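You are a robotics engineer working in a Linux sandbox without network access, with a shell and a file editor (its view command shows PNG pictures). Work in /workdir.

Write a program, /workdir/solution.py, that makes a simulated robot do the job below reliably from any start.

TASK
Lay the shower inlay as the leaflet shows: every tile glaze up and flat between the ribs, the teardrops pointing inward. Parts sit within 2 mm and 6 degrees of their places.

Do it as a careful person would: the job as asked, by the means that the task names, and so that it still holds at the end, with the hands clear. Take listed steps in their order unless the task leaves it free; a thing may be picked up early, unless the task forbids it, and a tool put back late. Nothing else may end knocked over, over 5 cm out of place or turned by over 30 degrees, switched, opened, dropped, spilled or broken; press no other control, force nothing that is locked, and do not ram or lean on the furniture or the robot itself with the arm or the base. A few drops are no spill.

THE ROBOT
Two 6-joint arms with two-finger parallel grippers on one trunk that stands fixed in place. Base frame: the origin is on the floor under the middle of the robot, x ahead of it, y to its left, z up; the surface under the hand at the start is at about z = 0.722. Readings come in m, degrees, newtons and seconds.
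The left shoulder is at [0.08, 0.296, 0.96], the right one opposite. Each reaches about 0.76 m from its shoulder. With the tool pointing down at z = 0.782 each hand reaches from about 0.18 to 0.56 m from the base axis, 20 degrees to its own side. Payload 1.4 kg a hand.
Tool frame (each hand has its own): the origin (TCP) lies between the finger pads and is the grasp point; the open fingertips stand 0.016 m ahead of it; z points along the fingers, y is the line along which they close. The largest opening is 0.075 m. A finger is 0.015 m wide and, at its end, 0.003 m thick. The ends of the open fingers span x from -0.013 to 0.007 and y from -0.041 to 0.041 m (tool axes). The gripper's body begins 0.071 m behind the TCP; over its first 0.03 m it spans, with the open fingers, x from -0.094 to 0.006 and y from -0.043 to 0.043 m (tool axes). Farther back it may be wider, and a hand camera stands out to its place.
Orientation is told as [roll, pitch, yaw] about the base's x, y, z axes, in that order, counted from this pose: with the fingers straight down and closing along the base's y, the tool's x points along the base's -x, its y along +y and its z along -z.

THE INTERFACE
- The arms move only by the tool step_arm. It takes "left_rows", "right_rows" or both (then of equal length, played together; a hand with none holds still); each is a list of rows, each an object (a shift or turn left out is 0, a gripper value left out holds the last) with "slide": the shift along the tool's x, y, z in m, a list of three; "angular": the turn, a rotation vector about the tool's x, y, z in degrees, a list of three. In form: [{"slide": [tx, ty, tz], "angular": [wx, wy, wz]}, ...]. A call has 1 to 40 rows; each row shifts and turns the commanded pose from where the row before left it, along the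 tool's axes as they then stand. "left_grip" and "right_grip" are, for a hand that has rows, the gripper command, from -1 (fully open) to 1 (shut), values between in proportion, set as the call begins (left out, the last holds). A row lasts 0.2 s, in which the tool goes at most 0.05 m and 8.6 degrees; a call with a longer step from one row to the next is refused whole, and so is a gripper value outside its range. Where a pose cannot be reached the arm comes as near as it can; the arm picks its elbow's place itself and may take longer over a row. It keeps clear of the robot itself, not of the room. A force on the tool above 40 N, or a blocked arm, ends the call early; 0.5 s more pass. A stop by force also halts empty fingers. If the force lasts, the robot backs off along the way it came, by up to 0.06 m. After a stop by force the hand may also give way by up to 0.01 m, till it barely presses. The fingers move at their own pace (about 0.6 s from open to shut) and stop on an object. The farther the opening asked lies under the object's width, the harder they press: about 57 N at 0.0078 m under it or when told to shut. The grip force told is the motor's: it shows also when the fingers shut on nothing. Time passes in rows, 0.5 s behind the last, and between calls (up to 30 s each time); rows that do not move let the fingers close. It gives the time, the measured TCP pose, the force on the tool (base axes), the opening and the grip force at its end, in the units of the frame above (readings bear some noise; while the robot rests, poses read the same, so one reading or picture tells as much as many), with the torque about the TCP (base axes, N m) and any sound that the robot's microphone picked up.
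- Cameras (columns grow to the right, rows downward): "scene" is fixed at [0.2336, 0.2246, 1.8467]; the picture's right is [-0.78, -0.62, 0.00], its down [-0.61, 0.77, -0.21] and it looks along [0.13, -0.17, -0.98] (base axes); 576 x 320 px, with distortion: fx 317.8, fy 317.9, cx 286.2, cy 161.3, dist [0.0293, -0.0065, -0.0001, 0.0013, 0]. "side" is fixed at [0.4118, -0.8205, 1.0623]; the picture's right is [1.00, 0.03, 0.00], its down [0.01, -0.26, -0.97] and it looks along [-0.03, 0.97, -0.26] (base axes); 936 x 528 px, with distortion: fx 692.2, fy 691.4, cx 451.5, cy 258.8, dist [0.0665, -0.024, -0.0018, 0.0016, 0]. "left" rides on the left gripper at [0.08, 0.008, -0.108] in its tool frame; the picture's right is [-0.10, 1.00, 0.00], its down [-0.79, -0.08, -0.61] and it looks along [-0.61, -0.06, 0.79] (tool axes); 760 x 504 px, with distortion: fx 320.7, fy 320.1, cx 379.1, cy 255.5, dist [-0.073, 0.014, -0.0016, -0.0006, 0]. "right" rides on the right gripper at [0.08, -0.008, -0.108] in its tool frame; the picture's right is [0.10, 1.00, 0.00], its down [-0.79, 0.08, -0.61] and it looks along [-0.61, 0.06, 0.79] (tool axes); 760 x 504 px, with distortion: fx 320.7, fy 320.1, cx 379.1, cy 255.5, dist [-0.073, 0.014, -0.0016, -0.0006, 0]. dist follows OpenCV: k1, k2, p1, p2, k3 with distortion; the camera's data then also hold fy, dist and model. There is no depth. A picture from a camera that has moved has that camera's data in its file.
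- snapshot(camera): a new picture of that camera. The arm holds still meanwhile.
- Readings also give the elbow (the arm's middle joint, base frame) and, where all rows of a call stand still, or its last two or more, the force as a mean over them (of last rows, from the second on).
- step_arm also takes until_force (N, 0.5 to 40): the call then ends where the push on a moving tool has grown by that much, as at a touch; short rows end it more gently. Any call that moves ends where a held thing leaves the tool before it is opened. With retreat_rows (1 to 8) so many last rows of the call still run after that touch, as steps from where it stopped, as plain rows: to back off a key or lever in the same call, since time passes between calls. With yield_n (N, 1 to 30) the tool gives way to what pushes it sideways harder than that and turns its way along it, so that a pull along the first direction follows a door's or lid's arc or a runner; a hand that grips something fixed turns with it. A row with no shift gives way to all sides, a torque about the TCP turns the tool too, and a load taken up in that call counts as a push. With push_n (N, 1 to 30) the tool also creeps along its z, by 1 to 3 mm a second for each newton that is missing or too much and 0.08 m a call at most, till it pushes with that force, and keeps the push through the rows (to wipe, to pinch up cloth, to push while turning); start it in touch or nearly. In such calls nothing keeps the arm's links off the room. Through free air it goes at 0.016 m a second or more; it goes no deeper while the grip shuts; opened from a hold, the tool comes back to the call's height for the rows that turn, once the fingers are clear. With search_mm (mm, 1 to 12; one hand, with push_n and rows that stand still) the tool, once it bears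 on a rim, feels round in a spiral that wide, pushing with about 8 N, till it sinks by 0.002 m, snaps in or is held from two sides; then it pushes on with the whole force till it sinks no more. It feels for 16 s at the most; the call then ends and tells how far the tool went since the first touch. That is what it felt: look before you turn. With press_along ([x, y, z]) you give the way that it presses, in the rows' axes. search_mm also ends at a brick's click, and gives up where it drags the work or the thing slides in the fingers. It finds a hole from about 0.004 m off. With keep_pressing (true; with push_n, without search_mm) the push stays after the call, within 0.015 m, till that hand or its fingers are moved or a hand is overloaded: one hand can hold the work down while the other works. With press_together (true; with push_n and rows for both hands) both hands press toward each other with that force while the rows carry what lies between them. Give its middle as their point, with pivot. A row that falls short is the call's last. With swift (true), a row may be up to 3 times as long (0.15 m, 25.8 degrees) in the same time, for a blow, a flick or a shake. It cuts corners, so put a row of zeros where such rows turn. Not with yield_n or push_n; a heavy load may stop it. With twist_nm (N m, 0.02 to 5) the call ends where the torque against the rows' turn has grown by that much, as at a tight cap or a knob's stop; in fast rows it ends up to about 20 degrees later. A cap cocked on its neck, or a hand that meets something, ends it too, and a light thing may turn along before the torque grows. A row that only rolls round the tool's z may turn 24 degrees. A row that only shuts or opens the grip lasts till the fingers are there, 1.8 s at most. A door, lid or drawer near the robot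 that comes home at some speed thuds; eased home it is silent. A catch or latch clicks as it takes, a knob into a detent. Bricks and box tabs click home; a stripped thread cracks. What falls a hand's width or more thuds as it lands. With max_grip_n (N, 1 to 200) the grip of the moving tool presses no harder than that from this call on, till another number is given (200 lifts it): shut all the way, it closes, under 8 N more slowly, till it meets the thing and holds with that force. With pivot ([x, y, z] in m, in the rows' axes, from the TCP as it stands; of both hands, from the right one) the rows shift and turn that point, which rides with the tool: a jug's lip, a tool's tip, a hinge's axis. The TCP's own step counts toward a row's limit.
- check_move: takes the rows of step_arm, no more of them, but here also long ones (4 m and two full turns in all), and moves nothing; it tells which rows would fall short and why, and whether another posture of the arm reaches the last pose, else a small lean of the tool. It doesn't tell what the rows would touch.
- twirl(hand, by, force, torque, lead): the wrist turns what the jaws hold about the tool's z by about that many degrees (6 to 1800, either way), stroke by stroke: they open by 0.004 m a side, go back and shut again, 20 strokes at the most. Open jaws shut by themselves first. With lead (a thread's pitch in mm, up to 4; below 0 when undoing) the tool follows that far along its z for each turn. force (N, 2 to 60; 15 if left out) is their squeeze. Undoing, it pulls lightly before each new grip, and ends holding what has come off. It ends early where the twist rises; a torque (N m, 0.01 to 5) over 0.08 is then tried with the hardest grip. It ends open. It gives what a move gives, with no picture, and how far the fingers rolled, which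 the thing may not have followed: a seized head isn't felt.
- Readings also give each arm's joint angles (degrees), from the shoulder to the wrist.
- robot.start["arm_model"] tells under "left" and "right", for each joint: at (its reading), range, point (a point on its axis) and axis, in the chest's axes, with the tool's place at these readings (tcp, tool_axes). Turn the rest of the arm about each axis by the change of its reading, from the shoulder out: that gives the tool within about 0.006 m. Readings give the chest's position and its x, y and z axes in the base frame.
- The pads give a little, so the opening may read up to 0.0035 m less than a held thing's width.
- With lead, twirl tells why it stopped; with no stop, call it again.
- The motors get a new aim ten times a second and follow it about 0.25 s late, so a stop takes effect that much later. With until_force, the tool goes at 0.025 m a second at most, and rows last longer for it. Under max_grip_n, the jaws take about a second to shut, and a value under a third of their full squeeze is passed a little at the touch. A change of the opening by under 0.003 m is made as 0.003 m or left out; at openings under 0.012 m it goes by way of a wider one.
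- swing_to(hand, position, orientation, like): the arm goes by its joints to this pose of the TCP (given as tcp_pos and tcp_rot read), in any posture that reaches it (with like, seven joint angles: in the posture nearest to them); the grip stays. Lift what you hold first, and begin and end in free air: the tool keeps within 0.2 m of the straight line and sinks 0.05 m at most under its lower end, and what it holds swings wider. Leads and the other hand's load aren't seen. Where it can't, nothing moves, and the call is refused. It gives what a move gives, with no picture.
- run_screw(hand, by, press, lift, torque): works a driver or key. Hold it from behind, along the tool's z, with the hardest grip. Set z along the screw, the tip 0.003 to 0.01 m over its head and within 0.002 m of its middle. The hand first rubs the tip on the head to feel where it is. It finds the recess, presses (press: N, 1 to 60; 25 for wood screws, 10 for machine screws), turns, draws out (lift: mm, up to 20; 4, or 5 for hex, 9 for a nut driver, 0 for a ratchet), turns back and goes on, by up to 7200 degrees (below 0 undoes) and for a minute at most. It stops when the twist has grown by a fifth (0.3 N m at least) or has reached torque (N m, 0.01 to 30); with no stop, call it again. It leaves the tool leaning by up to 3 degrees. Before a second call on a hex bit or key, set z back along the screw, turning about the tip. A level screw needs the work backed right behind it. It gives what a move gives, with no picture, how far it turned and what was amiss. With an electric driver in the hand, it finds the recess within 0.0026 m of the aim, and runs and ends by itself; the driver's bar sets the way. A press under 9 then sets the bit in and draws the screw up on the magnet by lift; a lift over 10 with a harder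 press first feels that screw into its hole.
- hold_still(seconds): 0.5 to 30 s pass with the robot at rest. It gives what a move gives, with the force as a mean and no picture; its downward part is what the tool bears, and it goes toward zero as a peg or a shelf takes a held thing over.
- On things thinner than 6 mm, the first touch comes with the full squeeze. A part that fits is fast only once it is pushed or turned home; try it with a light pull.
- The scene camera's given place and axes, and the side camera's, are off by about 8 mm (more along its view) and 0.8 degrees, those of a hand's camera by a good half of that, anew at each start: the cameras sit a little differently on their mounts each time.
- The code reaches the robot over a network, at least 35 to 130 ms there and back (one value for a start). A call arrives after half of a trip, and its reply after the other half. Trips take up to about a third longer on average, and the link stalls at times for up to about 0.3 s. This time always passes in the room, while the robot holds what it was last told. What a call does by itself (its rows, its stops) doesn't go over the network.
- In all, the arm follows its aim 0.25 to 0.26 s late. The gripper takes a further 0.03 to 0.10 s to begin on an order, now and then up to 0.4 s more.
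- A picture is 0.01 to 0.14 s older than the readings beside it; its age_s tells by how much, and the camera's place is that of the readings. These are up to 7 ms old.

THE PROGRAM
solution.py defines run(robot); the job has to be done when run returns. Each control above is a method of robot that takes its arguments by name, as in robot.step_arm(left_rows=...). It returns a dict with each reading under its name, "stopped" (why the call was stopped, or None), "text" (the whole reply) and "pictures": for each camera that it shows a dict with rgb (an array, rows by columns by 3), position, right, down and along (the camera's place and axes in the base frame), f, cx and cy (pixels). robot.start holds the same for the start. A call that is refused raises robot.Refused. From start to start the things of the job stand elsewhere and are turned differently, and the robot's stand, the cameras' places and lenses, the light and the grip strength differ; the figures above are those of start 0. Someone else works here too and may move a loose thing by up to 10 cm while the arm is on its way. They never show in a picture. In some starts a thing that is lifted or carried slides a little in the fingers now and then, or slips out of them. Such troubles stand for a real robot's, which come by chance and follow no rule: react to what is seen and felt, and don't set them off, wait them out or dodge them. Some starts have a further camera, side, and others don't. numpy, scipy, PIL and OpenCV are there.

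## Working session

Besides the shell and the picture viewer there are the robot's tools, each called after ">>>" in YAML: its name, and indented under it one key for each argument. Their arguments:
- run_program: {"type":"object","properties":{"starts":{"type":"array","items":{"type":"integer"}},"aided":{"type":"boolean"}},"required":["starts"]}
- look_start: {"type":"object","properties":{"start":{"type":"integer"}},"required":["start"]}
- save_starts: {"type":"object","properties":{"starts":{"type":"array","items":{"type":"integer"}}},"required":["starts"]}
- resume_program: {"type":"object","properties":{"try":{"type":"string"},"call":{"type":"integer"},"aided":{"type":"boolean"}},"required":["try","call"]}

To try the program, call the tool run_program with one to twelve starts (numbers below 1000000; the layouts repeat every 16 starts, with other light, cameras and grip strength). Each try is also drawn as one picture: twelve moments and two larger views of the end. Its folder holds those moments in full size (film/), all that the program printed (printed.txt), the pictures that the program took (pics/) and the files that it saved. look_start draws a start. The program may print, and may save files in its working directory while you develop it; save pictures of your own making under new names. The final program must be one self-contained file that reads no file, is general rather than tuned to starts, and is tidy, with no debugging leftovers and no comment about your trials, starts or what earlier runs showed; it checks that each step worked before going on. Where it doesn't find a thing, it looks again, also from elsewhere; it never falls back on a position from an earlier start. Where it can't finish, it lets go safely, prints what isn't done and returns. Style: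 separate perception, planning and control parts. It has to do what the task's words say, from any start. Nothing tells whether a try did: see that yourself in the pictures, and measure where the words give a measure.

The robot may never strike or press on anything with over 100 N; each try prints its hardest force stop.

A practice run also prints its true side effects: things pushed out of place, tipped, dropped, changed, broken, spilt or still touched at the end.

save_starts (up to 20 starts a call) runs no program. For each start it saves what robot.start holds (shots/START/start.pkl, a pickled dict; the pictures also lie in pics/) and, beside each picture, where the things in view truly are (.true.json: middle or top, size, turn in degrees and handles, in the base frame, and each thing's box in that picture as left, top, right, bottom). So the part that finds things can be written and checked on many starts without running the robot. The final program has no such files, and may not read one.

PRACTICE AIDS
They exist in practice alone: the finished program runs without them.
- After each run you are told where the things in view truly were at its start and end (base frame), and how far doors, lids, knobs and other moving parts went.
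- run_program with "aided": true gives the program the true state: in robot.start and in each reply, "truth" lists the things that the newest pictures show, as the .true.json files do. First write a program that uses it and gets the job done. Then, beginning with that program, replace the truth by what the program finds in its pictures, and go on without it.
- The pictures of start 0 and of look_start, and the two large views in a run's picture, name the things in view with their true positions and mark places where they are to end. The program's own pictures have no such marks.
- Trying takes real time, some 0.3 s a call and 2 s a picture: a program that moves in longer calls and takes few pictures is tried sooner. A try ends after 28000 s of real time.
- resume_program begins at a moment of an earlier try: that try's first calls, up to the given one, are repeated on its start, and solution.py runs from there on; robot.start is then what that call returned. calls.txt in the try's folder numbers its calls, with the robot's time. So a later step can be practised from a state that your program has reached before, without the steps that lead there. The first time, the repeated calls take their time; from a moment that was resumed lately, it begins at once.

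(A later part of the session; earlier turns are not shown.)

View /workdir/tmp/v.png

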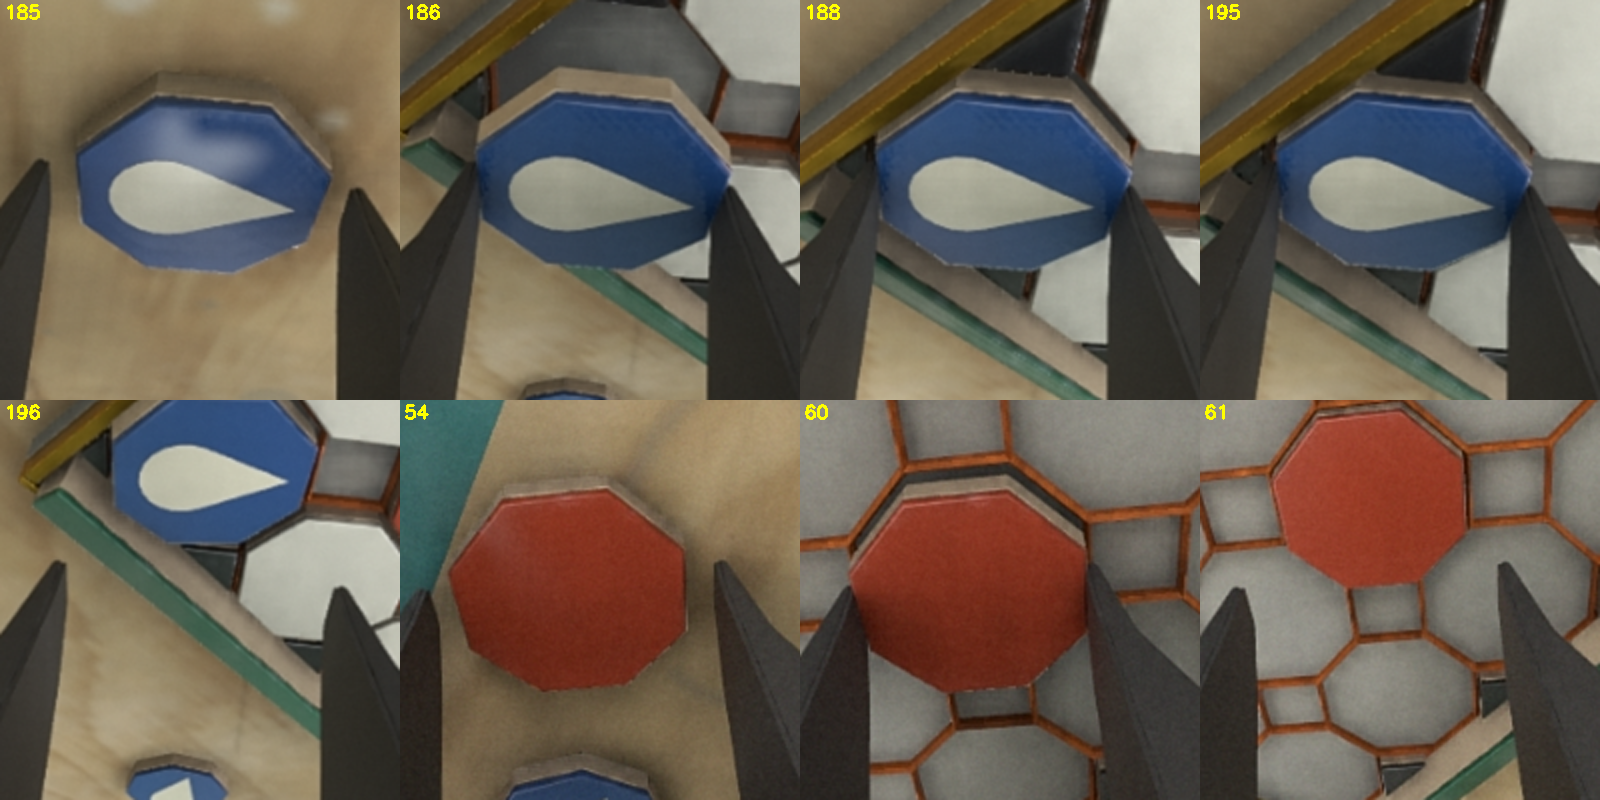

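```bash
cd /workdir && ls && wc -l src/*.py && cat src/00_head.py src/10_geometry.py src/20_models.py
```

```text
base.py
build.py
core.py
dev_a.py
dev_b.py
dev_common.py
dev_survey.py
fitlib.py
geo.py
kin.py
pics
runs
shots
show.py
solution.py
src
start0
t1.py
t10.py
t11.py
t2.py
t3.py
t3b.py
t4.py
t5.py
t6.py
t7.py
t8.py
t9.py
tmp
u1.py
u10.py
u2.py
u3.py
u4.py
u5.py
u6.py
u7.py
u8.py
u9.py
   57 src/00_head.py
   79 src/10_geometry.py
  123 src/20_models.py
  290 src/30_vision.py
  237 src/40_detect.py
  146 src/45_world.py
  158 src/50_kinematics.py
   88 src/60_paths.py
  116 src/65_plans.py
   78 src/70_hand.py
  114 src/80_skills.py
 1486 total
"""Lay the shower inlay: two strips, twelve octagons and six dots into a ribbed tray.

Perception fits solid models of the fingers, the tray and the tiles to the edges in the
hand cameras' pictures. Planning picks the arm, the grasp and the way. Control steers the
fingertips by what the camera sees, and the job checks every step in a new picture.

Lengths are in metres and angles in radians. A hand's frame has its origin between the
fingertips, x away from its camera, y along the closing line and z up along the fingers.
"""
import itertools

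import cv2
import numpy as np
from scipy.optimize import linear_sum_assignment
from scipy.spatial import ConvexHull
from scipy.spatial.transform import Rotation

MM = 1e-3
DEG = np.pi / 180

TABLE = 0.722
BOARD = 12.4 * MM
FLOOR = TABLE + BOARD
PITCH = 57 * MM
RIDGE = 4.15 * MM
RIM = 9.45 * MM
INNER = np.array([102.3, 115.07]) * MM
OUTER = np.array([104.8, 117.8]) * MM
CHANNEL = 94.3 * MM

SIZES = {
    "octagon": np.array([54.0, 54.0, 10.0]) * MM,
    "dot": np.array([21.4, 21.4, 10.0]) * MM,
    "strip": np.array([227.5, 15.2, 15.7]) * MM,
}
SHAPES = {"green": "strip", "red": "octagon", "white": "octagon", "blue": "octagon",
          "black": "dot", "yellow": "dot"}
SYMMETRY = {"octagon": 8, "dot": 4, "strip": 2}
COLOURS = {
    "wood": (165, 140, 100), "board": (150, 145, 135), "rib": (165, 80, 40),
    "brass": (140, 110, 30), "biscuit": (125, 105, 88), "border": (45, 45, 45),
    "green": (60, 110, 80), "red": (170, 62, 48), "white": (205, 200, 185),
    "blue": (42, 72, 125), "black": (45, 43, 40), "yellow": (205, 160, 45),
}
MATERIALS = list(COLOURS)

# The outline of one finger as the hand's camera sees it, with the pad at y = 0.
FINGER = np.array([[49.45, 1.76, 45.7], [13.14, -0.34, 5.1], [0.28, 0.19, 0.0],
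                   [-1.21, 2.65, 0.7], [-1.37, 7.55, 28.85], [-1.52, 22.82, 65.6],
                   [-3.37, 24.27, 74.1]]) * MM
WIDEST = 75 * MM


class Trouble(Exception):
    """A step did not work; the job looks again and tries anew."""


# ======================================================================================
# Geometry
# ======================================================================================

def pose(rotation=np.eye(3), position=(0, 0, 0)):
    rotation, position = np.asarray(rotation), np.asarray(position)
    frame = np.zeros(np.broadcast_shapes(rotation.shape[:-2], position.shape[:-1]) + (4, 4))
    frame[..., :3, :3], frame[..., :3, 3], frame[..., 3, 3] = rotation, position, 1
    return frame


def shift(x=0.0, y=0.0, z=0.0):
    return pose(position=(x, y, z))


def invert(frame):
    return np.linalg.inv(frame)


def apply(frame, points):
    return np.asarray(points) @ frame[:3, :3].T + frame[:3, 3]


def attitude(yaw, lean=0.0, roll=0.0):
    """Lean swings the fingertips away from the camera, roll swings them sideways."""
    angles = np.stack(np.broadcast_arrays(yaw, roll, np.negative(lean)), -1)
    turns = Rotation.from_euler("ZXY", angles.reshape(-1, 3)).as_matrix()
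    return turns.reshape(angles.shape + (3,))


def angles_of(frame):
    yaw, roll, pitch = Rotation.from_matrix(frame[:3, :3]).as_euler("ZXY")
    return np.array([yaw, -pitch, roll])


def flat(x, y, z, yaw):
    return pose(attitude(yaw), (x, y, z))


def tilt_of(frame):
    return np.arccos(np.clip(frame[2, 2], -1, 1))


def wrap(angle, period=2 * np.pi):
    return (angle + period / 2) % period - period / 2


def displace(frame, twist):
    """Turn a frame about its own origin and shift it, both in the outer axes."""
    turn = Rotation.from_rotvec(twist[:3]).as_matrix()
    return pose(turn @ frame[:3, :3], frame[:3, 3] + twist[3:6])


def twist_between(start, end):
    turn = Rotation.from_matrix(end[:3, :3] @ start[:3, :3].T).as_rotvec()
    return np.r_[turn, end[:3, 3] - start[:3, 3]]


def norm(vectors):
    return np.linalg.norm(vectors, axis=-1)


def unit(vectors):
    return vectors / np.maximum(norm(vectors), 1e-12)[..., None]


def rectangle(x0, x1, y0, y1):
    return np.array([[x0, y0], [x1, y0], [x1, y1], [x0, y1]])


def octagon(flats):
    angle = (np.arange(8) + 0.5) * 45 * DEG
    return np.c_[np.cos(angle), np.sin(angle)] * flats / 2 / np.cos(22.5 * DEG)


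def prism(polygon, bottom, top):
    return np.array([[x, y, z] for z in (bottom, top) for x, y in polygon])


# ======================================================================================
# Perception: models of the things
# ======================================================================================

class Solid:
    """A convex piece of one material."""

    def __init__(self, corners, material, tracked=True):
        self.corners = np.asarray(corners, float)
        self.material = MATERIALS.index(material)
        hull = ConvexHull(self.corners)
        alike = np.abs(hull.equations[:, None] - hull.equations).max(-1) < 1e-6
        first, face = np.unique(alike.argmax(1), return_inverse=True)
        self.planes = hull.equations[first]
        self.edges = [(*self.corners[np.delete(triangle, k)],
                       self.planes[face[i], :3], self.planes[face[j], :3])
                      for i, triangle in enumerate(hull.simplices)
                      for k, j in enumerate(hull.neighbors[i]) if tracked and face[i] < face[j]]


class Model:
    """Solids in one frame, with points spread along their edges."""

    SPACING = 1.25 * MM

    def __init__(self, solids):
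        self.solids = solids
        rows = []
        for index, solid in enumerate(solids):
            for start, end, left, right in solid.edges:
                length = norm(end - start)
                count = int(length / self.SPACING)
                for k in range(count if length > 3 * MM else 0):
                    part = (k + 0.5) / count
                    rows.append([*(start + part * (end - start)), *(end - start) / length,
                                 *left, *right, min(part, 1 - part) * length,
                                 k - count // 2, index])
        rows = np.array(rows)
        self.points, self.tangents, self.left, self.right = np.split(rows[:, :12], 4, axis=1)
        self.to_corner = rows[:, 12]
        self.rank, self.solid = rows[:, 13:].astype(int).T


def tile_outline(shape, inset=0.0):
    x, y, _ = SIZES[shape] / 2 - inset
    return octagon(2 * x) if shape == "octagon" else rectangle(-x, x, -y, y)


def tile_model(kind):
    """The origin is the middle of the underside; a teardrop points along x."""
    shape = SHAPES[kind]
    height = SIZES[shape][2]
    return Model([Solid(prism(tile_outline(shape), 0, height - MM), "biscuit", False),
                  Solid(prism(tile_outline(shape, 0.4 * MM), height - MM, height), kind)])


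def rib(start, end):
    along = unit(np.subtract(end, start))
    side = np.array([-along[1], along[0]]) * 0.885 * MM
    section = [(-1, 0), (1, 0), (-1, 2.6 * MM), (1, 2.6 * MM), (0, RIDGE)]
    return Solid([[*(point + k * side), z] for point in (start, end) for k, z in section], "rib")


def tray_model():
    """The origin is the middle of the pockets' floor; y runs along the long side."""
    solids, seen = [], set()
    cell = octagon(PITCH)
    for i, j, k in itertools.product((-1, 0, 1), (-1.5, -0.5, 0.5, 1.5), range(8)):
        start, end = cell[[k - 1, k]] + np.array([i, j]) * PITCH
        u, v = np.round((start + end) / 2 / PITCH, 2)
        if (u, v) not in seen and abs(u) < 1.5 and abs(v) < 2:
            seen.add((u, v))
            solids.append(rib(start, end))
    u, v = INNER
    wall = 2.3 * MM
    edge = np.array([1.5, 2]) * PITCH - 1.5 * MM
    leg = 12.8 * MM
    for s in (-1, 1):
        solids.append(rib(np.array([s * 1.5, -2]) * PITCH, np.array([s * 1.5, 2]) * PITCH))
        for bar in (rectangle(s * u, s * (u + wall), -v - wall, v + wall),
                    rectangle(-u, u, s * v, s * (v + wall))):
            solids.append(Solid(prism(bar, 0, RIM), "brass"))
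        a, b = s * edge
        border = [[(a, y - leg), (a, y + leg), (a - s * leg, y)] for y in (-PITCH, 0, PITCH)]
        border += [[(x - leg, b), (x + leg, b), (x, b - s * leg)] for x in (-PITCH / 2, PITCH / 2)]
        border += [[(a, t * b), (a, t * (b - s * leg)), (a - s * leg, t * b)] for t in (-1, 1)]
        solids += [Solid(prism(triangle, 0, RIM), "border", False) for triangle in border]
    board = rectangle(-OUTER[0], OUTER[0], -OUTER[1], OUTER[1])
    return Model(solids + [Solid(prism(board, -BOARD, 0), "board", False)])


TILE_MODELS = {kind: tile_model(kind) for kind in SHAPES}
TRAY_MODEL = tray_model()


class Body:
    """A model at a pose. The spread (turn, shift) says how far a fit may move it."""

    def __init__(self, model, where, spread=None):
        self.model, self.pose, self.spread = model, where, spread
        self.in_hand = False
        self.score, self.seen = 0.0, 0


class Tile(Body):
    def __init__(self, kind, where, spread=None):
        super().__init__(TILE_MODELS[kind], where, spread)
        self.kind, self.shape = kind, SHAPES[kind]
        self.length, self.width, self.height = SIZES[self.shape]
        self.range = np.inf

    def middle(self):
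        return apply(self.pose, (0, 0, self.height / 2))

    def footprint(self):
        return tile_outline(self.shape) @ self.pose[:2, :2].T + self.pose[:2, 3]


def spread(tilt, yaw, across, height):
    """Standard deviations, given in degrees and millimetres."""
    return np.array([tilt * DEG, tilt * DEG, yaw * DEG, across * MM, across * MM, height * MM])
```

```bash
cd /workdir && cat src/30_vision.py
```

```text
# ======================================================================================
# Perception: pictures and edge fits
# ======================================================================================

OPPONENT = np.array([[0.2, 0.2, 0.2], [0.7, -0.7, 0.0], [0.3, 0.3, -0.6]], np.float32)
TONES = np.array(list(COLOURS.values())) @ OPPONENT.T
GLAZES = [MATERIALS.index(kind) for kind in SHAPES]


def camera_pose(picture):
    u, _, vt = np.linalg.svd(np.c_[picture["right"], picture["down"], picture["along"]])
    return pose(u @ vt, picture["position"])


def pick_pixels(image, pixels):
    pixels = pixels.astype(np.float32)
    return cv2.remap(image, pixels, None, cv2.INTER_CUBIC, borderMode=cv2.BORDER_REPLICATE)


def finger_outlines(opening):
    return [(FINGER + [0, opening / 2, 0]) * [1, side, 1] for side in (-1, 1)]


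class View:
    """A hand camera's picture, with the hand's pose and how uncertain that pose is."""

    def __init__(self, picture, hand, covariance, mount, opening):
        self.rgb = np.asarray(picture["rgb"])
        self.tones = cv2.GaussianBlur(self.rgb.astype(np.float32) @ OPPONENT.T, (0, 0), 0.6)
        self.focal = np.array([picture["f"], picture.get("fy", picture["f"])])
        self.centre = np.array([picture["cx"], picture["cy"]])
        self.distortion = list(picture.get("dist", [0] * 4))[:4]
        self.hand, self.covariance = hand, covariance
        self.mount, self.opening = mount, opening
        self.free = self._beside_gripper()
        self.sure = self.on_tray = False

    def camera(self):
        return self.hand @ self.mount

    def project(self, points):
        """Pixels of points given in the camera's frame."""
        k1, k2, p1, p2 = self.distortion
        depth = np.maximum(points[..., 2], 1e-3)
        x, y = np.clip(points[..., 0] / depth, -2, 2), np.clip(points[..., 1] / depth, -2, 2)
        r = x * x + y * y
        gain = 1 + r * (k1 + r * k2) + 2 * (p1 * y + p2 * x)
        return np.stack([x * gain + p2 * r, y * gain + p1 * r], -1) * self.focal + self.centre

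    def pixels_of(self, points):
        return self.project(apply(invert(self.camera()), points))

    def is_free(self, pixels):
        last = np.array(self.free.shape[::-1]) - 1
        index = np.clip(np.round(pixels).astype(int), 0, last)
        return self.free[index[..., 1], index[..., 0]]

    def _beside_gripper(self):
        covered = np.zeros(self.rgb.shape[:2], np.uint8)
        covered[[0, -1]] = covered[:, [0, -1]] = 1
        half = max(self.opening / 2 + 25 * MM, 50 * MM)
        body = np.array([[-4 * MM, -half, 70 * MM], [-4 * MM, half, 70 * MM],
                         [60 * MM, half, 110 * MM], [60 * MM, -half, 110 * MM]])
        for outline in finger_outlines(self.opening) + [body]:
            if outline is not body:
                outline = np.r_[outline, outline[[-1, 0]] + [50 * MM, 0, 35 * MM]]
            pixels = self.project(apply(invert(self.mount), outline))
            cv2.fillPoly(covered, [np.round(pixels).astype(np.int32)], 1)
        return cv2.dilate(covered, cv2.getStructuringElement(cv2.MORPH_ELLIPSE, (7, 7))) == 0


def first_hits(solids, directions):
    """For rays (x, y, 1) from the camera, the index of the nearest solid, or -1."""
    order = np.argsort(directions[:, 0])
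    rays = np.c_[directions[order], np.ones(len(order))]
    across = rays[:, 0].copy()
    depth, hit = np.full(len(rays), np.inf), np.full(len(rays), -1)
    for number, (solid, frame) in enumerate(solids):
        corners = apply(frame, solid.corners)
        if corners[:, 2].max() < 0.01:
            continue
        outline = corners[:, :2] / np.maximum(corners[:, 2:], 1e-3)
        low, high = outline.min(0), outline.max(0)
        first, last = np.searchsorted(across, (low[0], high[0]))
        down = rays[first:last, 1]
        near = first + np.flatnonzero((down >= low[1]) & (down <= high[1]))
        if not len(near):
            continue
        normals = solid.planes[:, :3] @ frame[:3, :3].T
        slope = normals @ rays[near].T + 1e-12
        reach = (normals @ frame[:3, 3] - solid.planes[:, 3])[:, None] / slope
        enter = np.where(slope < 0, reach, 0).max(0)
        closer = (enter < np.where(slope > 0, reach, np.inf).min(0)) & (enter < depth[near])
        depth[near[closer]], hit[near[closer]] = enter[closer], number
    hit[order] = hit.copy()
    return hit


class Edges:
    """The points at which the fitted bodies should show an edge in a view."""

    STEP = 3.0
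    PROBES = np.array([-1.6, -0.3, 0.5, 2.0])

    def __init__(self, view, fitted, others):
        bodies = list(fitted) + list(others)
        frames = [invert(view.camera()) @ body.pose for body in bodies]
        solids = [(solid, frame) for body, frame in zip(bodies, frames)
                  for solid in body.model.solids]
        first = np.cumsum([0] + [len(body.model.solids) for body in bodies])
        rows = np.concatenate([self._outline(view, body.model, frames[k], k, first[k])
                               for k, body in enumerate(fitted)])
        probes = rows[:, 6:8] + self.PROBES[:, None, None] * rows[:, 8:10] / view.focal[0]
        hit = first_hits(solids, probes.reshape(-1, 2)).reshape(4, -1)
        material = np.array([solid.material for solid, _ in solids] + [0])[hit]
        rimmed = np.isin(material[1], GLAZES) & (hit[2] == hit[1] - 1)
        clean = ((hit[1] == rows[:, 11]) & (material[0] == material[1])
                 & (material[1] != material[2]) & ((material[2] == material[3]) | rimmed))
        rows = rows[clean]
        self.points, self.tangents, self.outward = rows[:, :3], rows[:, 3:6], rows[:, 8:10]
        self.owner = rows[:, 10].astype(int)
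        self.inside, self.outside = material[1::2, clean]

    def _outline(self, view, model, frame, owner, first):
        sight = invert(frame)[:3, 3] - model.points
        rim = np.flatnonzero((sight * model.left).sum(1) * (sight * model.right).sum(1) < 0)
        points = apply(frame, model.points[rim])
        tangents = model.tangents[rim] @ frame[:3, :3].T
        pixels = view.project(points)
        scale = norm(view.project(points + tangents * MM) - pixels) / MM + 1e-9
        stride = np.clip(np.round(self.STEP / scale / model.SPACING), 1, 99)
        keep = ((points[:, 2] > 0.02) & view.is_free(pixels) & (model.rank[rim] % stride == 0)
                & (model.to_corner[rim] * scale > 1.8))
        rim, points, tangents = rim[keep], points[keep], tangents[keep]
        normal = np.cross(points, tangents)
        bulge = (model.left[rim] + model.right[rim]) @ frame[:3, :3].T
        outward = unit(normal[:, :2]) * np.sign((normal * bulge).sum(1))[:, None]
        return np.c_[points, tangents, points[:, :2] / points[:, 2:], outward,
                     np.full(len(rim), owner), first + model.solid[rim]]

    def place(self, frames, vectors, shifted=True):
        """Carry each point or direction by the frame of the body that it belongs to."""
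        own = np.array(frames)[self.owner]
        return np.einsum("nij,nj->ni", own[:, :3, :3], vectors) + own[:, :3, 3] * shifted


def search_edges(view, pixels, normals, contrast, reach):
    """Find a step of the given colour contrast along each normal; also say how clear it is."""
    steps = np.arange(-reach - 1.5, reach + 1.51, 0.5)
    line = pixels[:, None] + steps[:, None] * normals[:, None]
    along = (normals @ [[0, 1], [-1, 0]])[:, None]
    profile = sum(pick_pixels(view.tones, line + k * along) for k in (-1, 0, 1)) / 3
    level = np.einsum("ntc,nc->nt", profile, unit(contrast))
    fall = level[:, :-4] - level[:, 4:]
    before, here, after = fall[:, :-2], fall[:, 1:-1], fall[:, 2:]
    steps = steps[3:-3]
    merit = here * (here >= before) * (here >= after) * np.exp(-0.5 * (steps / reach) ** 2)
    best = np.arange(len(pixels)), merit.argmax(1)
    bend = np.minimum(before[best] - 2 * here[best] + after[best], -1e-6)
    offset = steps[best[1]] + np.clip(0.25 * (before[best] - after[best]) / bend, -0.5, 0.5)
    clarity = np.clip((here[best] / np.maximum(norm(contrast), 30) - 0.08) / 0.22, 0, 1)
    return pixels + offset[:, None] * normals, clarity * (merit.max(1) > 0)


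def pixel_gradient(view, points, normals):
    base = view.project(points)
    return np.stack([((view.project(points + 1e-6 * axis) - base) * normals).sum(1) * 1e6
                     for axis in np.eye(3)], 1)


def fit(view, bodies, others=(), reaches=(6, 4, 2.5, 2), hold_camera=False):
    """Move the hand and the bodies, each within its spread, till their edges meet the picture's.

    The unknowns are the hand's twist and, for each body, its twist and an offset in pixels
    that takes up the blur. Sets each body's score: the share of its edges that was found.
    """
    count = 6 + 7 * len(bodies)
    prior = np.zeros((count, count))
    prior[:6, :6] = np.eye(6) * 1e14 if hold_camera else np.linalg.inv(view.covariance)
    for k, body in enumerate(bodies):
        deviation = np.r_[np.full(6, 1e-7) if body.spread is None else body.spread, 0.2]
        block = slice(6 + 7 * k, 13 + 7 * k)
        axes = np.eye(7)
        axes[:3, :3] = axes[3:6, 3:6] = (view.hand if body.in_hand else body.pose)[:3, :3]
        prior[block, block] = axes @ np.diag(deviation ** -2.0) @ axes.T
        body.score, body.seen = 0.0, 0
    hand_before, poses_before = view.hand, [body.pose for body in bodies]
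    free = np.array([not body.in_hand for body in bodies])
    state, edges = np.zeros(count), None
    for turn, reach in enumerate(reaches):
        if turn % 2 == 0:
            edges = Edges(view, bodies, others)
        if len(edges.owner) < 4:
            return
        frames = [invert(view.camera()) @ body.pose for body in bodies]
        if turn % 2 == 0:
            local = edges.place(invert(frames), edges.points)
            tangents = edges.tangents
        points = edges.place(frames, local)
        pixels = view.project(points)
        normals = unit(view.project(points + 1e-5 * tangents) - pixels) @ [[0, 1], [-1, 0]]
        normals *= np.sign((normals * edges.outward).sum(1))[:, None]
        inside = TONES[edges.inside]
        glazed = np.isin(edges.inside, GLAZES)
        shown = pick_pixels(view.tones, (pixels - (reach + 1.5) * normals)[:, None])[:, 0]
        inside[glazed] = shown[glazed]
        found, clarity = search_edges(view, pixels, normals, inside - TONES[edges.outside], reach)
        for step in range(4):
            camera = view.camera()
            world = edges.place([body.pose for body in bodies], local)
            points = apply(invert(camera), world)
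            miss = ((found - view.project(points)) * normals).sum(1) - state[12::7][edges.owner]
            weight = clarity / (1 + (miss / max(0.5, 0.5 * reach * 0.6 ** step)) ** 2)
            slope = pixel_gradient(view, points, normals) @ camera[:3, :3].T
            origins = np.array([body.pose[:3, 3] for body in bodies])[edges.owner]
            by_hand = -np.c_[np.cross(world - view.hand[:3, 3], slope), slope]
            by_body = np.c_[np.cross(world - origins, slope), slope, np.ones(len(miss))]
            jacobian = np.c_[by_hand * free[edges.owner, None], by_body]
            normal, pull = prior.copy(), -prior @ state
            for k in np.unique(edges.owner):
                own = edges.owner == k
                index = np.r_[:6, 6 + 7 * k:13 + 7 * k]
                weighted = jacobian[own].T * weight[own]
                normal[np.ix_(index, index)] += weighted @ jacobian[own]
                pull[index] += weighted @ miss[own]
            state += np.linalg.solve(normal, pull)
            view.hand = displace(hand_before, state[:6])
            for k, body in enumerate(bodies):
                body.pose = displace(poses_before[k], state[6 + 7 * k:])
                if body.in_hand:
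                    body.pose = view.hand @ invert(hand_before) @ body.pose
    if not hold_camera:
        view.covariance = np.linalg.inv(normal)[:6, :6]
    for k, body in enumerate(bodies):
        own = edges.owner == k
        body.seen = own.sum()
        body.score = (clarity * (np.abs(miss) < 1))[own].sum() / max(body.seen, 1)
    return edges, pixels, miss, clarity


def finger_points(opening):
    """Points along both fingers' outlines, and the outlines' directions there."""
    points, tangents = [], []
    for side, outline in zip((-1, 1), finger_outlines(opening)):
        for start, end, count in zip(outline, outline[1:], (18, 5, 2, 10, 14)):
            part = np.arange(1, count + 1)[:, None] / (count + 1)
            points.append(start + part * (end - start))
            tangents.append(np.tile(side * (end - start), (count, 1)))
    return np.concatenate(points), unit(np.concatenate(tangents))


def find_mount(views):
    """The camera's pose on the hand, from the fingers' outlines at several openings."""
    def outline(view, frame):
        points, tangents = finger_points(view.opening)
        seen = apply(frame, points)
        pixels = view.project(seen)
        along = view.project(apply(frame, points + 1e-5 * tangents)) - pixels
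        return seen, pixels, unit(along) @ [[0, -1], [1, 0]]

    nominal = invert(views[0].mount)
    lateral, depth = np.arange(-14, 14.1, 1) * MM, np.arange(-32, 32.1, 2) * MM
    grid = np.array(list(itertools.product(lateral, lateral, depth)))
    merit = 0
    for view in views:
        seen, _, normals = outline(view, nominal)
        light = cv2.GaussianBlur(np.minimum(view.tones[..., 0], 70), (0, 0), 1.5)
        pixels = view.project(seen[::2] + grid[:, None]).astype(np.float32)
        for axis, gradient in enumerate(np.gradient(light)[::-1]):
            merit = merit + cv2.remap(gradient, pixels, None, cv2.INTER_LINEAR) @ normals[::2, axis]
    state = np.r_[0, 0, 0, grid[merit.argmax()]]
    prior = np.diag(np.r_[[0.5 * DEG] * 3, [8 * MM] * 3] ** -2.0)
    for reach in (4, 3, 3, 2, 2, 2):
        frame = displace(nominal, state)
        normal, pull, hits = prior.copy(), -prior @ state, []
        for view in views:
            seen, pixels, normals = outline(view, frame)
            darker = np.tile([-40.0, 0, 0], (len(seen), 1))
            found, clarity = search_edges(view, pixels, normals, darker, reach)
            miss = ((found - pixels) * normals).sum(1)
            slope = pixel_gradient(view, seen, normals)
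            jacobian = np.c_[np.cross(seen - frame[:3, 3], slope), slope]
            weighted = jacobian.T * 4 * clarity / (1 + (2 * miss / reach) ** 2)
            normal += weighted @ jacobian
            pull += weighted @ miss
            hits.append(clarity * (np.abs(miss) < 0.8))
        state += np.linalg.solve(normal, pull)
    return invert(displace(nominal, state)), np.mean(hits)
```

```bash
cd /workdir && cat src/40_detect.py src/45_world.py
```

```text
# ======================================================================================
# Perception: finding things
# ======================================================================================

class TopView:
    """A view redrawn as seen from above on a level plane; rows run along x, columns along y."""

    def __init__(self, view, height, step, radius=0.42):
        camera = view.camera()
        above = camera[2, 3] - height
        radius = min(radius, 2.6 * above)
        self.step, self.corner = step, camera[:2, 3] - radius
        line = np.arange(0, 2 * radius, step, dtype=np.float32) - np.float32(radius)
        x, y = np.meshgrid(line, line, indexing="ij")
        sight = np.stack([x, y, np.full_like(x, -above)], -1) @ camera[:3, :3].astype(np.float32)
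        pixels = view.project(sight)
        self.valid = view.is_free(pixels) & (sight[..., 2] > 0.02) & (np.hypot(x, y) < radius)
        self.rgb = pick_pixels(cv2.GaussianBlur(view.rgb, (0, 0), 0.8), pixels).astype(np.float32)

    def point(self, cell):
        return self.corner + np.asarray(cell) * self.step

    def cell(self, point):
        return (np.asarray(point)[..., :2] - self.corner) / self.step


def disc(diameter):
    return cv2.getStructuringElement(cv2.MORPH_ELLIPSE, (diameter, diameter))


def tray_stencil(yaw, scale, step):
    half, fine = int(0.17 / step), 4
    image = np.zeros(((2 * half + 1) * fine,) * 2, np.float32)
    for solid in TRAY_MODEL.solids:
        if solid.edges:
            cells = (solid.corners @ attitude(yaw).T)[:, 1::-1] * scale / step + half + 0.5
            cv2.fillConvexPoly(image, cv2.convexHull((cells * fine).astype(np.int32)), 1.0)
    image = cv2.resize(image, None, fx=1 / fine, fy=1 / fine, interpolation=cv2.INTER_AREA)
    image = cv2.GaussianBlur(image, (0, 0), 1.0)
    return unit((image - image.mean()).ravel()).reshape(image.shape)


def guess_trays(view):
    """Likely poses of the tray, from the thin coloured lines of its ribs and rim."""
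    top = TopView(view, FLOOR + RIDGE, MM)
    tones = top.rgb @ OPPONENT.T
    lines = cv2.morphologyEx(norm(tones[..., 1:]), cv2.MORPH_TOPHAT, disc(11))
    lines = np.minimum(lines, 30) * cv2.erode(top.valid.astype(np.uint8), disc(7))
    lines = cv2.resize(lines, None, fx=0.5, fy=0.5, interpolation=cv2.INTER_AREA)
    margin = int(0.17 / (2 * MM))
    lines = np.pad(cv2.GaussianBlur(lines, (0, 0), 1.0), margin)
    eye, guesses = view.camera()[:3, 3], []
    for yaw, scale in itertools.product(np.arange(-90, 90, 4.5) * DEG, (0.94, 1, 1.06)):
        match = cv2.matchTemplate(lines, tray_stencil(yaw, scale, 2 * MM), cv2.TM_CCORR)
        cell = np.array(np.unravel_index(match.argmax(), match.shape))
        middle = eye + (np.r_[top.point(2 * cell + 0.5), FLOOR] - eye) / scale
        guesses.append((match.max(), flat(*middle, yaw)))
    return [where for _, where in sorted(guesses, key=lambda guess: -guess[0])[:4]]


def tints(rgb):
    """Logarithms of red over green, of blue over green and of green."""
    red, green, blue = np.moveaxis(np.log(np.maximum(rgb, 0) + 8), -1, 0)
    return np.stack([red - green, blue - green, green], -1)


def wood_tint(top):
    samples = tints(top.rgb[::3, ::3][top.valid[::3, ::3]])
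    tint = tints(np.array(COLOURS["wood"], np.float32))
    for width in (0.15, 0.12, 0.1, 0.08):
        near = samples[norm(samples[:, :2] - tint[:2]) < width]
        tint = np.median(near, axis=0) if len(near) > 200 else tint
    return tint


def peaks(merit, floor, apart):
    best = (merit > floor) & (merit == cv2.dilate(merit, np.ones((apart, apart))))
    cells = np.argwhere(best)
    return cells[np.argsort(-merit[best])][:14]


def guess_tiles(top, wood):
    """Shapes and rough poses of patches that have a tile's size and lie on bare wood."""
    tint = tints(top.rgb) - wood
    unlike = np.clip((norm(tint[..., :2]) - 0.08) / 0.1, 0, 1)
    unlike = np.maximum(unlike, np.clip((-tint[..., 2] - 0.7) / 0.3, 0, 1)) * top.valid

    def share(image, kernel):
        kernel = kernel.astype(np.float32) / kernel.sum()
        seen = cv2.filter2D(top.valid.astype(np.float32), -1, kernel, borderType=0)
        total = cv2.filter2D(image.astype(np.float32), -1, kernel, borderType=0)
        return total / np.maximum(seen, 1e-3), seen

    guesses = []
    for shape, bright in (("octagon", 0), ("dot", 1)):
        size = SIZES[shape][0]
        line = np.arange(-int(0.9 * size / top.step) - 3, int(0.9 * size / top.step) + 4) * top.step
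        radius = np.hypot(*np.meshgrid(line, line))
        ring = (radius > 0.55 * size + 4 * MM) & (radius < 0.55 * size + 12 * MM)
        inside, seen = share(unlike, radius < 0.5 * size)
        merit = (inside - share(unlike, ring)[0]) * (seen > 0.7)
        guesses += [(shape, top.point(cell), None) for cell in peaks(merit, 0.42, 13)]
    green = ((tint[..., 0] < -0.3) & (tint[..., 1] < 0.1 - 0.25 * tint[..., 0]) & top.valid)
    count, labels, stats, _ = cv2.connectedComponentsWithStats(green.astype(np.uint8))
    for label in np.flatnonzero(stats[:, cv2.CC_STAT_AREA] * top.step ** 2 > 900 * MM ** 2):
        points = top.point(np.argwhere(labels == label))
        axes = np.linalg.svd(points - points.mean(0), full_matrices=False)[2]
        low, high = np.percentile(points @ axes.T, (0.3, 99.7), axis=0)
        length, width = high - low
        missing = SIZES["strip"][0] - length
        if width < 24 * MM and -20 * MM < missing < 110 * MM:
            for end in (0,) if missing < 10 * MM else (-0.5, 0.5):
                middle = ((low + high) / 2 + [end * missing, 0]) @ axes
                guesses.append(("strip", middle, np.arctan2(axes[0, 1], axes[0, 0])))
    return guesses


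def face_tints(view, tile, points):
    """The tints at points of a tile's glaze, and which of these points show."""
    pixels = view.pixels_of(apply(tile.pose, np.c_[points, np.full(len(points), tile.height)]))
    rgb = pick_pixels(view.rgb, pixels[:, None])[:, 0].astype(np.float32)
    return tints(rgb), view.is_free(pixels)


def circle(radius, count=48):
    angle = np.arange(count) * 2 * np.pi / count
    return radius * np.c_[np.cos(angle), np.sin(angle)]


def glaze_kind(view, tile, wood):
    """Which glaze a tile has, by its tint beside the wood's; glare only makes it paler."""
    if tile.shape == "strip":
        return "green"
    tint, shows = face_tints(view, tile, circle(0.41 * tile.width if tile.shape == "octagon" else 5 * MM))
    if shows.mean() < 0.4:
        return None
    redder, bluer, lighter = np.median(tint[shows], axis=0) - wood
    if tile.shape == "dot":
        if bluer < -0.1 and lighter > -0.4:
            return "yellow"
        return "black" if -0.35 < redder < 0.05 and 0.08 < bluer < 0.55 and lighter < 0.1 else None
    if redder > 0.05:
        return "red"
    if bluer > 0.5 or drop_heading(view, tile) is not None:
        return "blue"
    return "white" if lighter > 0 and bluer > 0.1 and shows.mean() > 0.6 else None


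def drop_heading(view, tile):
    """The turn from a blue tile's x to its teardrop's tip, or None where that is unclear."""
    points = np.concatenate([circle(radius) for radius in np.arange(4, 23, 2) * MM])
    tint, shows = face_tints(view, tile, points)
    if shows.mean() < 0.6:
        return None
    turns, matches = np.arange(8) * 45 * DEG, []
    for turn in turns:
        x, y = (points[shows] @ attitude(turn)[:2, :2]).T / MM
        drop = (np.hypot(x + 8.5, y) < 12) | ((x > -4) & (np.abs(y) < 0.445 * (21 - x)))
        matches.append(np.corrcoef(drop, -tint[shows, 1])[0, 1])
    second, best = np.sort(matches)[-2:]
    return turns[np.argmax(matches)] if best > max(0.7, second + 0.1) else None


def outline_yaw(view, tile):
    """The turn about the vertical at which the glaze's outline meets the strongest edges."""
    corners = tile_outline(tile.shape, 0.4 * MM)
    part = np.linspace(0.1, 0.9, 7)[:, None, None]
    rim = (corners + part * (np.roll(corners, 1, axis=0) - corners)).reshape(-1, 2)
    turns = np.arange(12) / 12 * 2 * np.pi / SYMMETRY[tile.shape]
    merits = []
    for turn in turns:
        frame = tile.pose @ flat(0, 0, tile.height, turn)
        sides = [view.pixels_of(apply(frame, np.c_[rim + side * unit(rim), 0 * rim[:, 0]]))
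                 for side in (-1.2 * MM, 1.2 * MM)]
        inner, outer = pick_pixels(view.tones, np.array(sides))
        merits.append((norm(inner - outer) * view.is_free(sides[1])).sum())
    return turns[np.argmax(merits)]


def lies_on_wood(view, tile, wood):
    """Whether enough of the tile shows, with bare wood on every side that shows."""
    corners = tile_outline(tile.shape)
    part = np.linspace(0.05, 0.95, 10)[:, None, None]
    rim = (corners + part * (np.roll(corners, 1, axis=0) - corners)).swapaxes(0, 1)
    if face_tints(view, tile, rim.reshape(-1, 2))[1].mean() < (0.8 if tile.shape == "dot" else 0.5):
        return False
    bare = []
    for side in rim:
        around = prism(side + 13 * MM * unit(side.mean(0)), 0, tile.height)
        pixels = view.pixels_of(apply(tile.pose, around)).reshape(2, -1, 2)
        tint = tints(pick_pixels(view.rgb, pixels).astype(np.float32)) - wood
        like = (norm(tint[..., :2]) < 0.16).any(0)[view.is_free(pixels).all(0)]
        bare.append(like.mean() if len(like) > 2 else 1.0)
    return min(bare[1::2]) > 0.3 if tile.shape == "strip" else np.mean(bare) > 0.4


def gap_between(one, other):
    """How far apart two outlines are, roughly; below zero they overlap."""
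    gaps = []
    for first, second in ((one, other), (other, one)):
        normals = unit(np.roll(first, -1, axis=0) - first) @ [[0, -1], [1, 0]]
        gaps.append(((second @ normals.T).min(0) - (first * normals).sum(1)).max())
    return max(gaps)


def find_tiles(view, tray):
    """The tiles that lie on the table in this view."""
    top = TopView(view, TABLE + 10 * MM, 2 * MM)
    wood, eye, tiles = wood_tint(top), view.camera()[:3, 3], []
    for shape, point, yaw in guess_tiles(top, wood):
        height = SIZES[shape][2]
        seen_at = 0.8 * height if yaw is None else height
        point = point + (eye[:2] - point) * (seen_at - 10 * MM) / (eye[2] - TABLE - 10 * MM)
        where = flat(*point, TABLE, yaw or 0.0)
        if (np.abs(invert(tray.pose) @ where)[:2, 3] < OUTER + 4 * MM).all():
            continue
        sample = {"strip": "green", "octagon": "white", "dot": "black"}[shape]
        tile = Tile(sample, where, spread(0.3, 10, 4, 0.3))
        fit(view, [tile], reaches=(5, 3), hold_camera=True)
        if yaw is None:
            tile.pose = tile.pose @ flat(0, 0, 0, outline_yaw(view, tile))
        fit(view, [tile], reaches=(3, 2), hold_camera=True)
        least = 0.72 if shape == "dot" else 0.86
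        if tile.score < least or tile.seen < 10 or not lies_on_wood(view, tile, wood):
            continue
        tile.kind = glaze_kind(view, tile, wood)
        turn = drop_heading(view, tile) if tile.kind == "blue" else 0.0
        if tile.kind and turn is not None:
            tile.model, tile.pose = TILE_MODELS[tile.kind], tile.pose @ flat(0, 0, 0, turn)
            tiles.append(tile)
    kept = []
    for tile in sorted(tiles, key=lambda tile: (tile.shape == "dot", -tile.score)):
        if all(gap_between(tile.footprint(), other.footprint()) > -5 * MM for other in kept):
            kept.append(tile)
    return kept


# ======================================================================================
# Perception: what is known of the table
# ======================================================================================

class Slot:
    """A place in the tray, and the kind of tile that the leaflet puts there."""

    def __init__(self, kind, u, v, turn=0.0):
        self.kind, self.local, self.filled = kind, flat(u, v, 0, turn), False

    def __str__(self):
        return "{} tile at ({:.0f}, {:.0f}) mm in the tray".format(self.kind, *self.local[:2, 3] / MM)


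def leaflet_steps():
    signs = list(itertools.product((1, -1), repeat=2))
    return [
        [Slot("green", s * CHANNEL, 0, 90 * DEG) for s in (1, -1)],
        [Slot("red", 0, s * PITCH / 2) for s in (1, -1)],
        [Slot("white", 0, s * 1.5 * PITCH) for s in (1, -1)]
        + [Slot("white", s * PITCH, t * PITCH / 2) for s, t in signs],
        [Slot("blue", s * PITCH, t * 1.5 * PITCH, np.arctan2(-t, -s)) for s, t in signs],
        [Slot("black", s * PITCH / 2, t * PITCH, 45 * DEG) for s, t in signs]
        + [Slot("yellow", s * PITCH / 2, 0, 45 * DEG) for s in (1, -1)],
    ]


def share_in_view(view, tile):
    outline = tile_outline(tile.shape)
    points = np.concatenate([outline * part for part in (0.3, 0.65, 1.0)])
    return face_tints(view, tile, points)[1].mean()


def sight_range(view, tile):
    """The camera's distance from a tile, counted longer for a slanting sight."""
    sight = view.camera()[:3, 3] - tile.middle()
    return norm(sight) ** 2 / max(sight[2], 0.01)


def agree(bodies):
    """Whether a fair part of these bodies' edges lies on bodies that fit the picture well."""
    good = sum(body.seen for body in bodies if body.score > 0.55)
    return good > max(12, 0.4 * sum(body.seen for body in bodies))


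class World:
    """The tray, its slots and the loose tiles, kept up to date from the hands' pictures."""

    LAID = spread(0.2, 0.5, 0.45, 0.15)
    LOOSE = spread(0.15, 2, 3, 0.15)
    HELD = np.array([3 * DEG, 4 * DEG, 1.5 * DEG, 2.5 * MM, 0.8 * MM, 2 * MM])

    def __init__(self):
        self.tray, self.loose = None, []
        self.steps = leaflet_steps()
        self.slots = [slot for step in self.steps for slot in step]

    def place_of(self, slot):
        return self.tray.pose @ slot.local

    def laid(self):
        return [Tile(slot.kind, self.place_of(slot), self.LAID) for slot in self.slots if slot.filled]

    def find_tray(self, hand):
        """Fix the hand's pose by the tray; its first sighting sets the frame for both hands."""
        view = hand.view()
        start, covariance = view.hand, view.covariance

        def attempt(guess, reaches):
            tray = self.tray or Body(TRAY_MODEL, flat(*guess[:2, 3], FLOOR, angles_of(guess)[0]))
            turn = angles_of(invert(guess) @ tray.pose)[0]
            guess = guess @ flat(0, 0, 0, turn - wrap(turn, np.pi))
            view.hand, view.covariance = tray.pose @ invert(guess) @ start, covariance
            fit(view, [tray], reaches=reaches)
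            return tray.score * (tray.seen > 150), start @ invert(view.hand) @ tray.pose

        def best(guesses, reaches):
            return max((attempt(guess, reaches) for guess in guesses), key=lambda result: result[0])

        _, seen = best(guess_trays(view), (12, 10, 8, 6, 4, 2.5))
        lattice = itertools.product((-PITCH, 0, PITCH), repeat=2)
        score, seen = best([seen @ shift(u, v) for u, v in lattice], (3, 2))
        if score < 0.62:
            return False
        self.tray = self.tray or Body(TRAY_MODEL, flat(*seen[:2, 3], FLOOR, angles_of(seen)[0]))
        attempt(seen, (3, 2))
        hand.calibration.learn(view)
        return True

    def look(self, hand, extra=(), search=False):
        """Take a picture, and fit the hand, the loose tiles and the extra bodies to it."""
        view = hand.view()
        start, covariance = view.hand, view.covariance
        known = [tile for tile in self.loose if share_in_view(view, tile) > 0.2]
        extra = list(extra) + ([hand.load] if hand.load else [])
        if hand.load:
            hand.load.pose = view.hand @ hand.grip
        before = [body.pose for body in extra]
        for reaches in ((7, 5, 3, 2), (16, 12, 9, 6, 4, 2.5)):
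            marks = [Body(TRAY_MODEL, self.tray.pose)]
            marks += [tile for tile in self.laid() if share_in_view(view, tile) > 0]
            twins = [Tile(tile.kind, tile.pose, self.LOOSE) for tile in known]
            fit(view, marks + twins + extra, reaches=reaches)
            view.sure = agree(marks + twins)
            if view.sure:
                hand.calibration.learn(view)
                break
            view.hand, view.covariance = start, covariance
            for body, where in zip(extra, before):
                body.pose = where
        view.on_tray = view.sure and agree(marks)
        for tile, twin in zip(known, twins):
            tile.score = twin.score * view.sure * (twin.seen >= 8)
            if tile.score > 0.7 and sight_range(view, tile) < max(tile.range, 0.3):
                tile.pose = flat(*twin.pose[:2, 3], TABLE, angles_of(twin.pose)[0])
                tile.range = sight_range(view, tile)
        if search:
            self._take_in(view, known, find_tiles(view, self.tray))
        return view

    def _take_in(self, view, known, found):
        """Drop the tiles that have left their places, and add or renew those that were found."""
        for tile in known:
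            if tile.score < 0.45 and share_in_view(view, tile) > 0.7 and sight_range(view, tile) < 0.5:
                self.loose.remove(tile)
        for new in found:
            new.pose = flat(*new.pose[:2, 3], TABLE, angles_of(new.pose)[0])
            new.range = sight_range(view, new) / share_in_view(view, new)
            rivals = [tile for tile in self.loose
                      if gap_between(tile.footprint(), new.footprint()) < -3 * MM]
            if all(new.range < 1.2 * tile.range for tile in rivals):
                self.loose = [tile for tile in self.loose if tile not in rivals] + [new]

    def nearest(self, tile, within):
        """The loose tile of the same kind that now lies where this one was, or None."""
        alike = [(norm(other.middle() - tile.middle()), k) for k, other in enumerate(self.loose)
                 if other.kind == tile.kind]
        return self.loose[min(alike)[1]] if alike and min(alike)[0] < within else None

    def obstacles(self, but=None):
        """Outlines and top heights of what stands on the table."""
        rim = apply(self.tray.pose, prism(rectangle(-1, 1, -1, 1) * OUTER, 0, 0)[:4])[:, :2]
        tiles = [tile for tile in self.loose + self.laid() if tile is not but]
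        return [(rim, FLOOR + RIM)] + [(tile.footprint(), tile.pose[2, 3] + tile.height) for tile in tiles]
```

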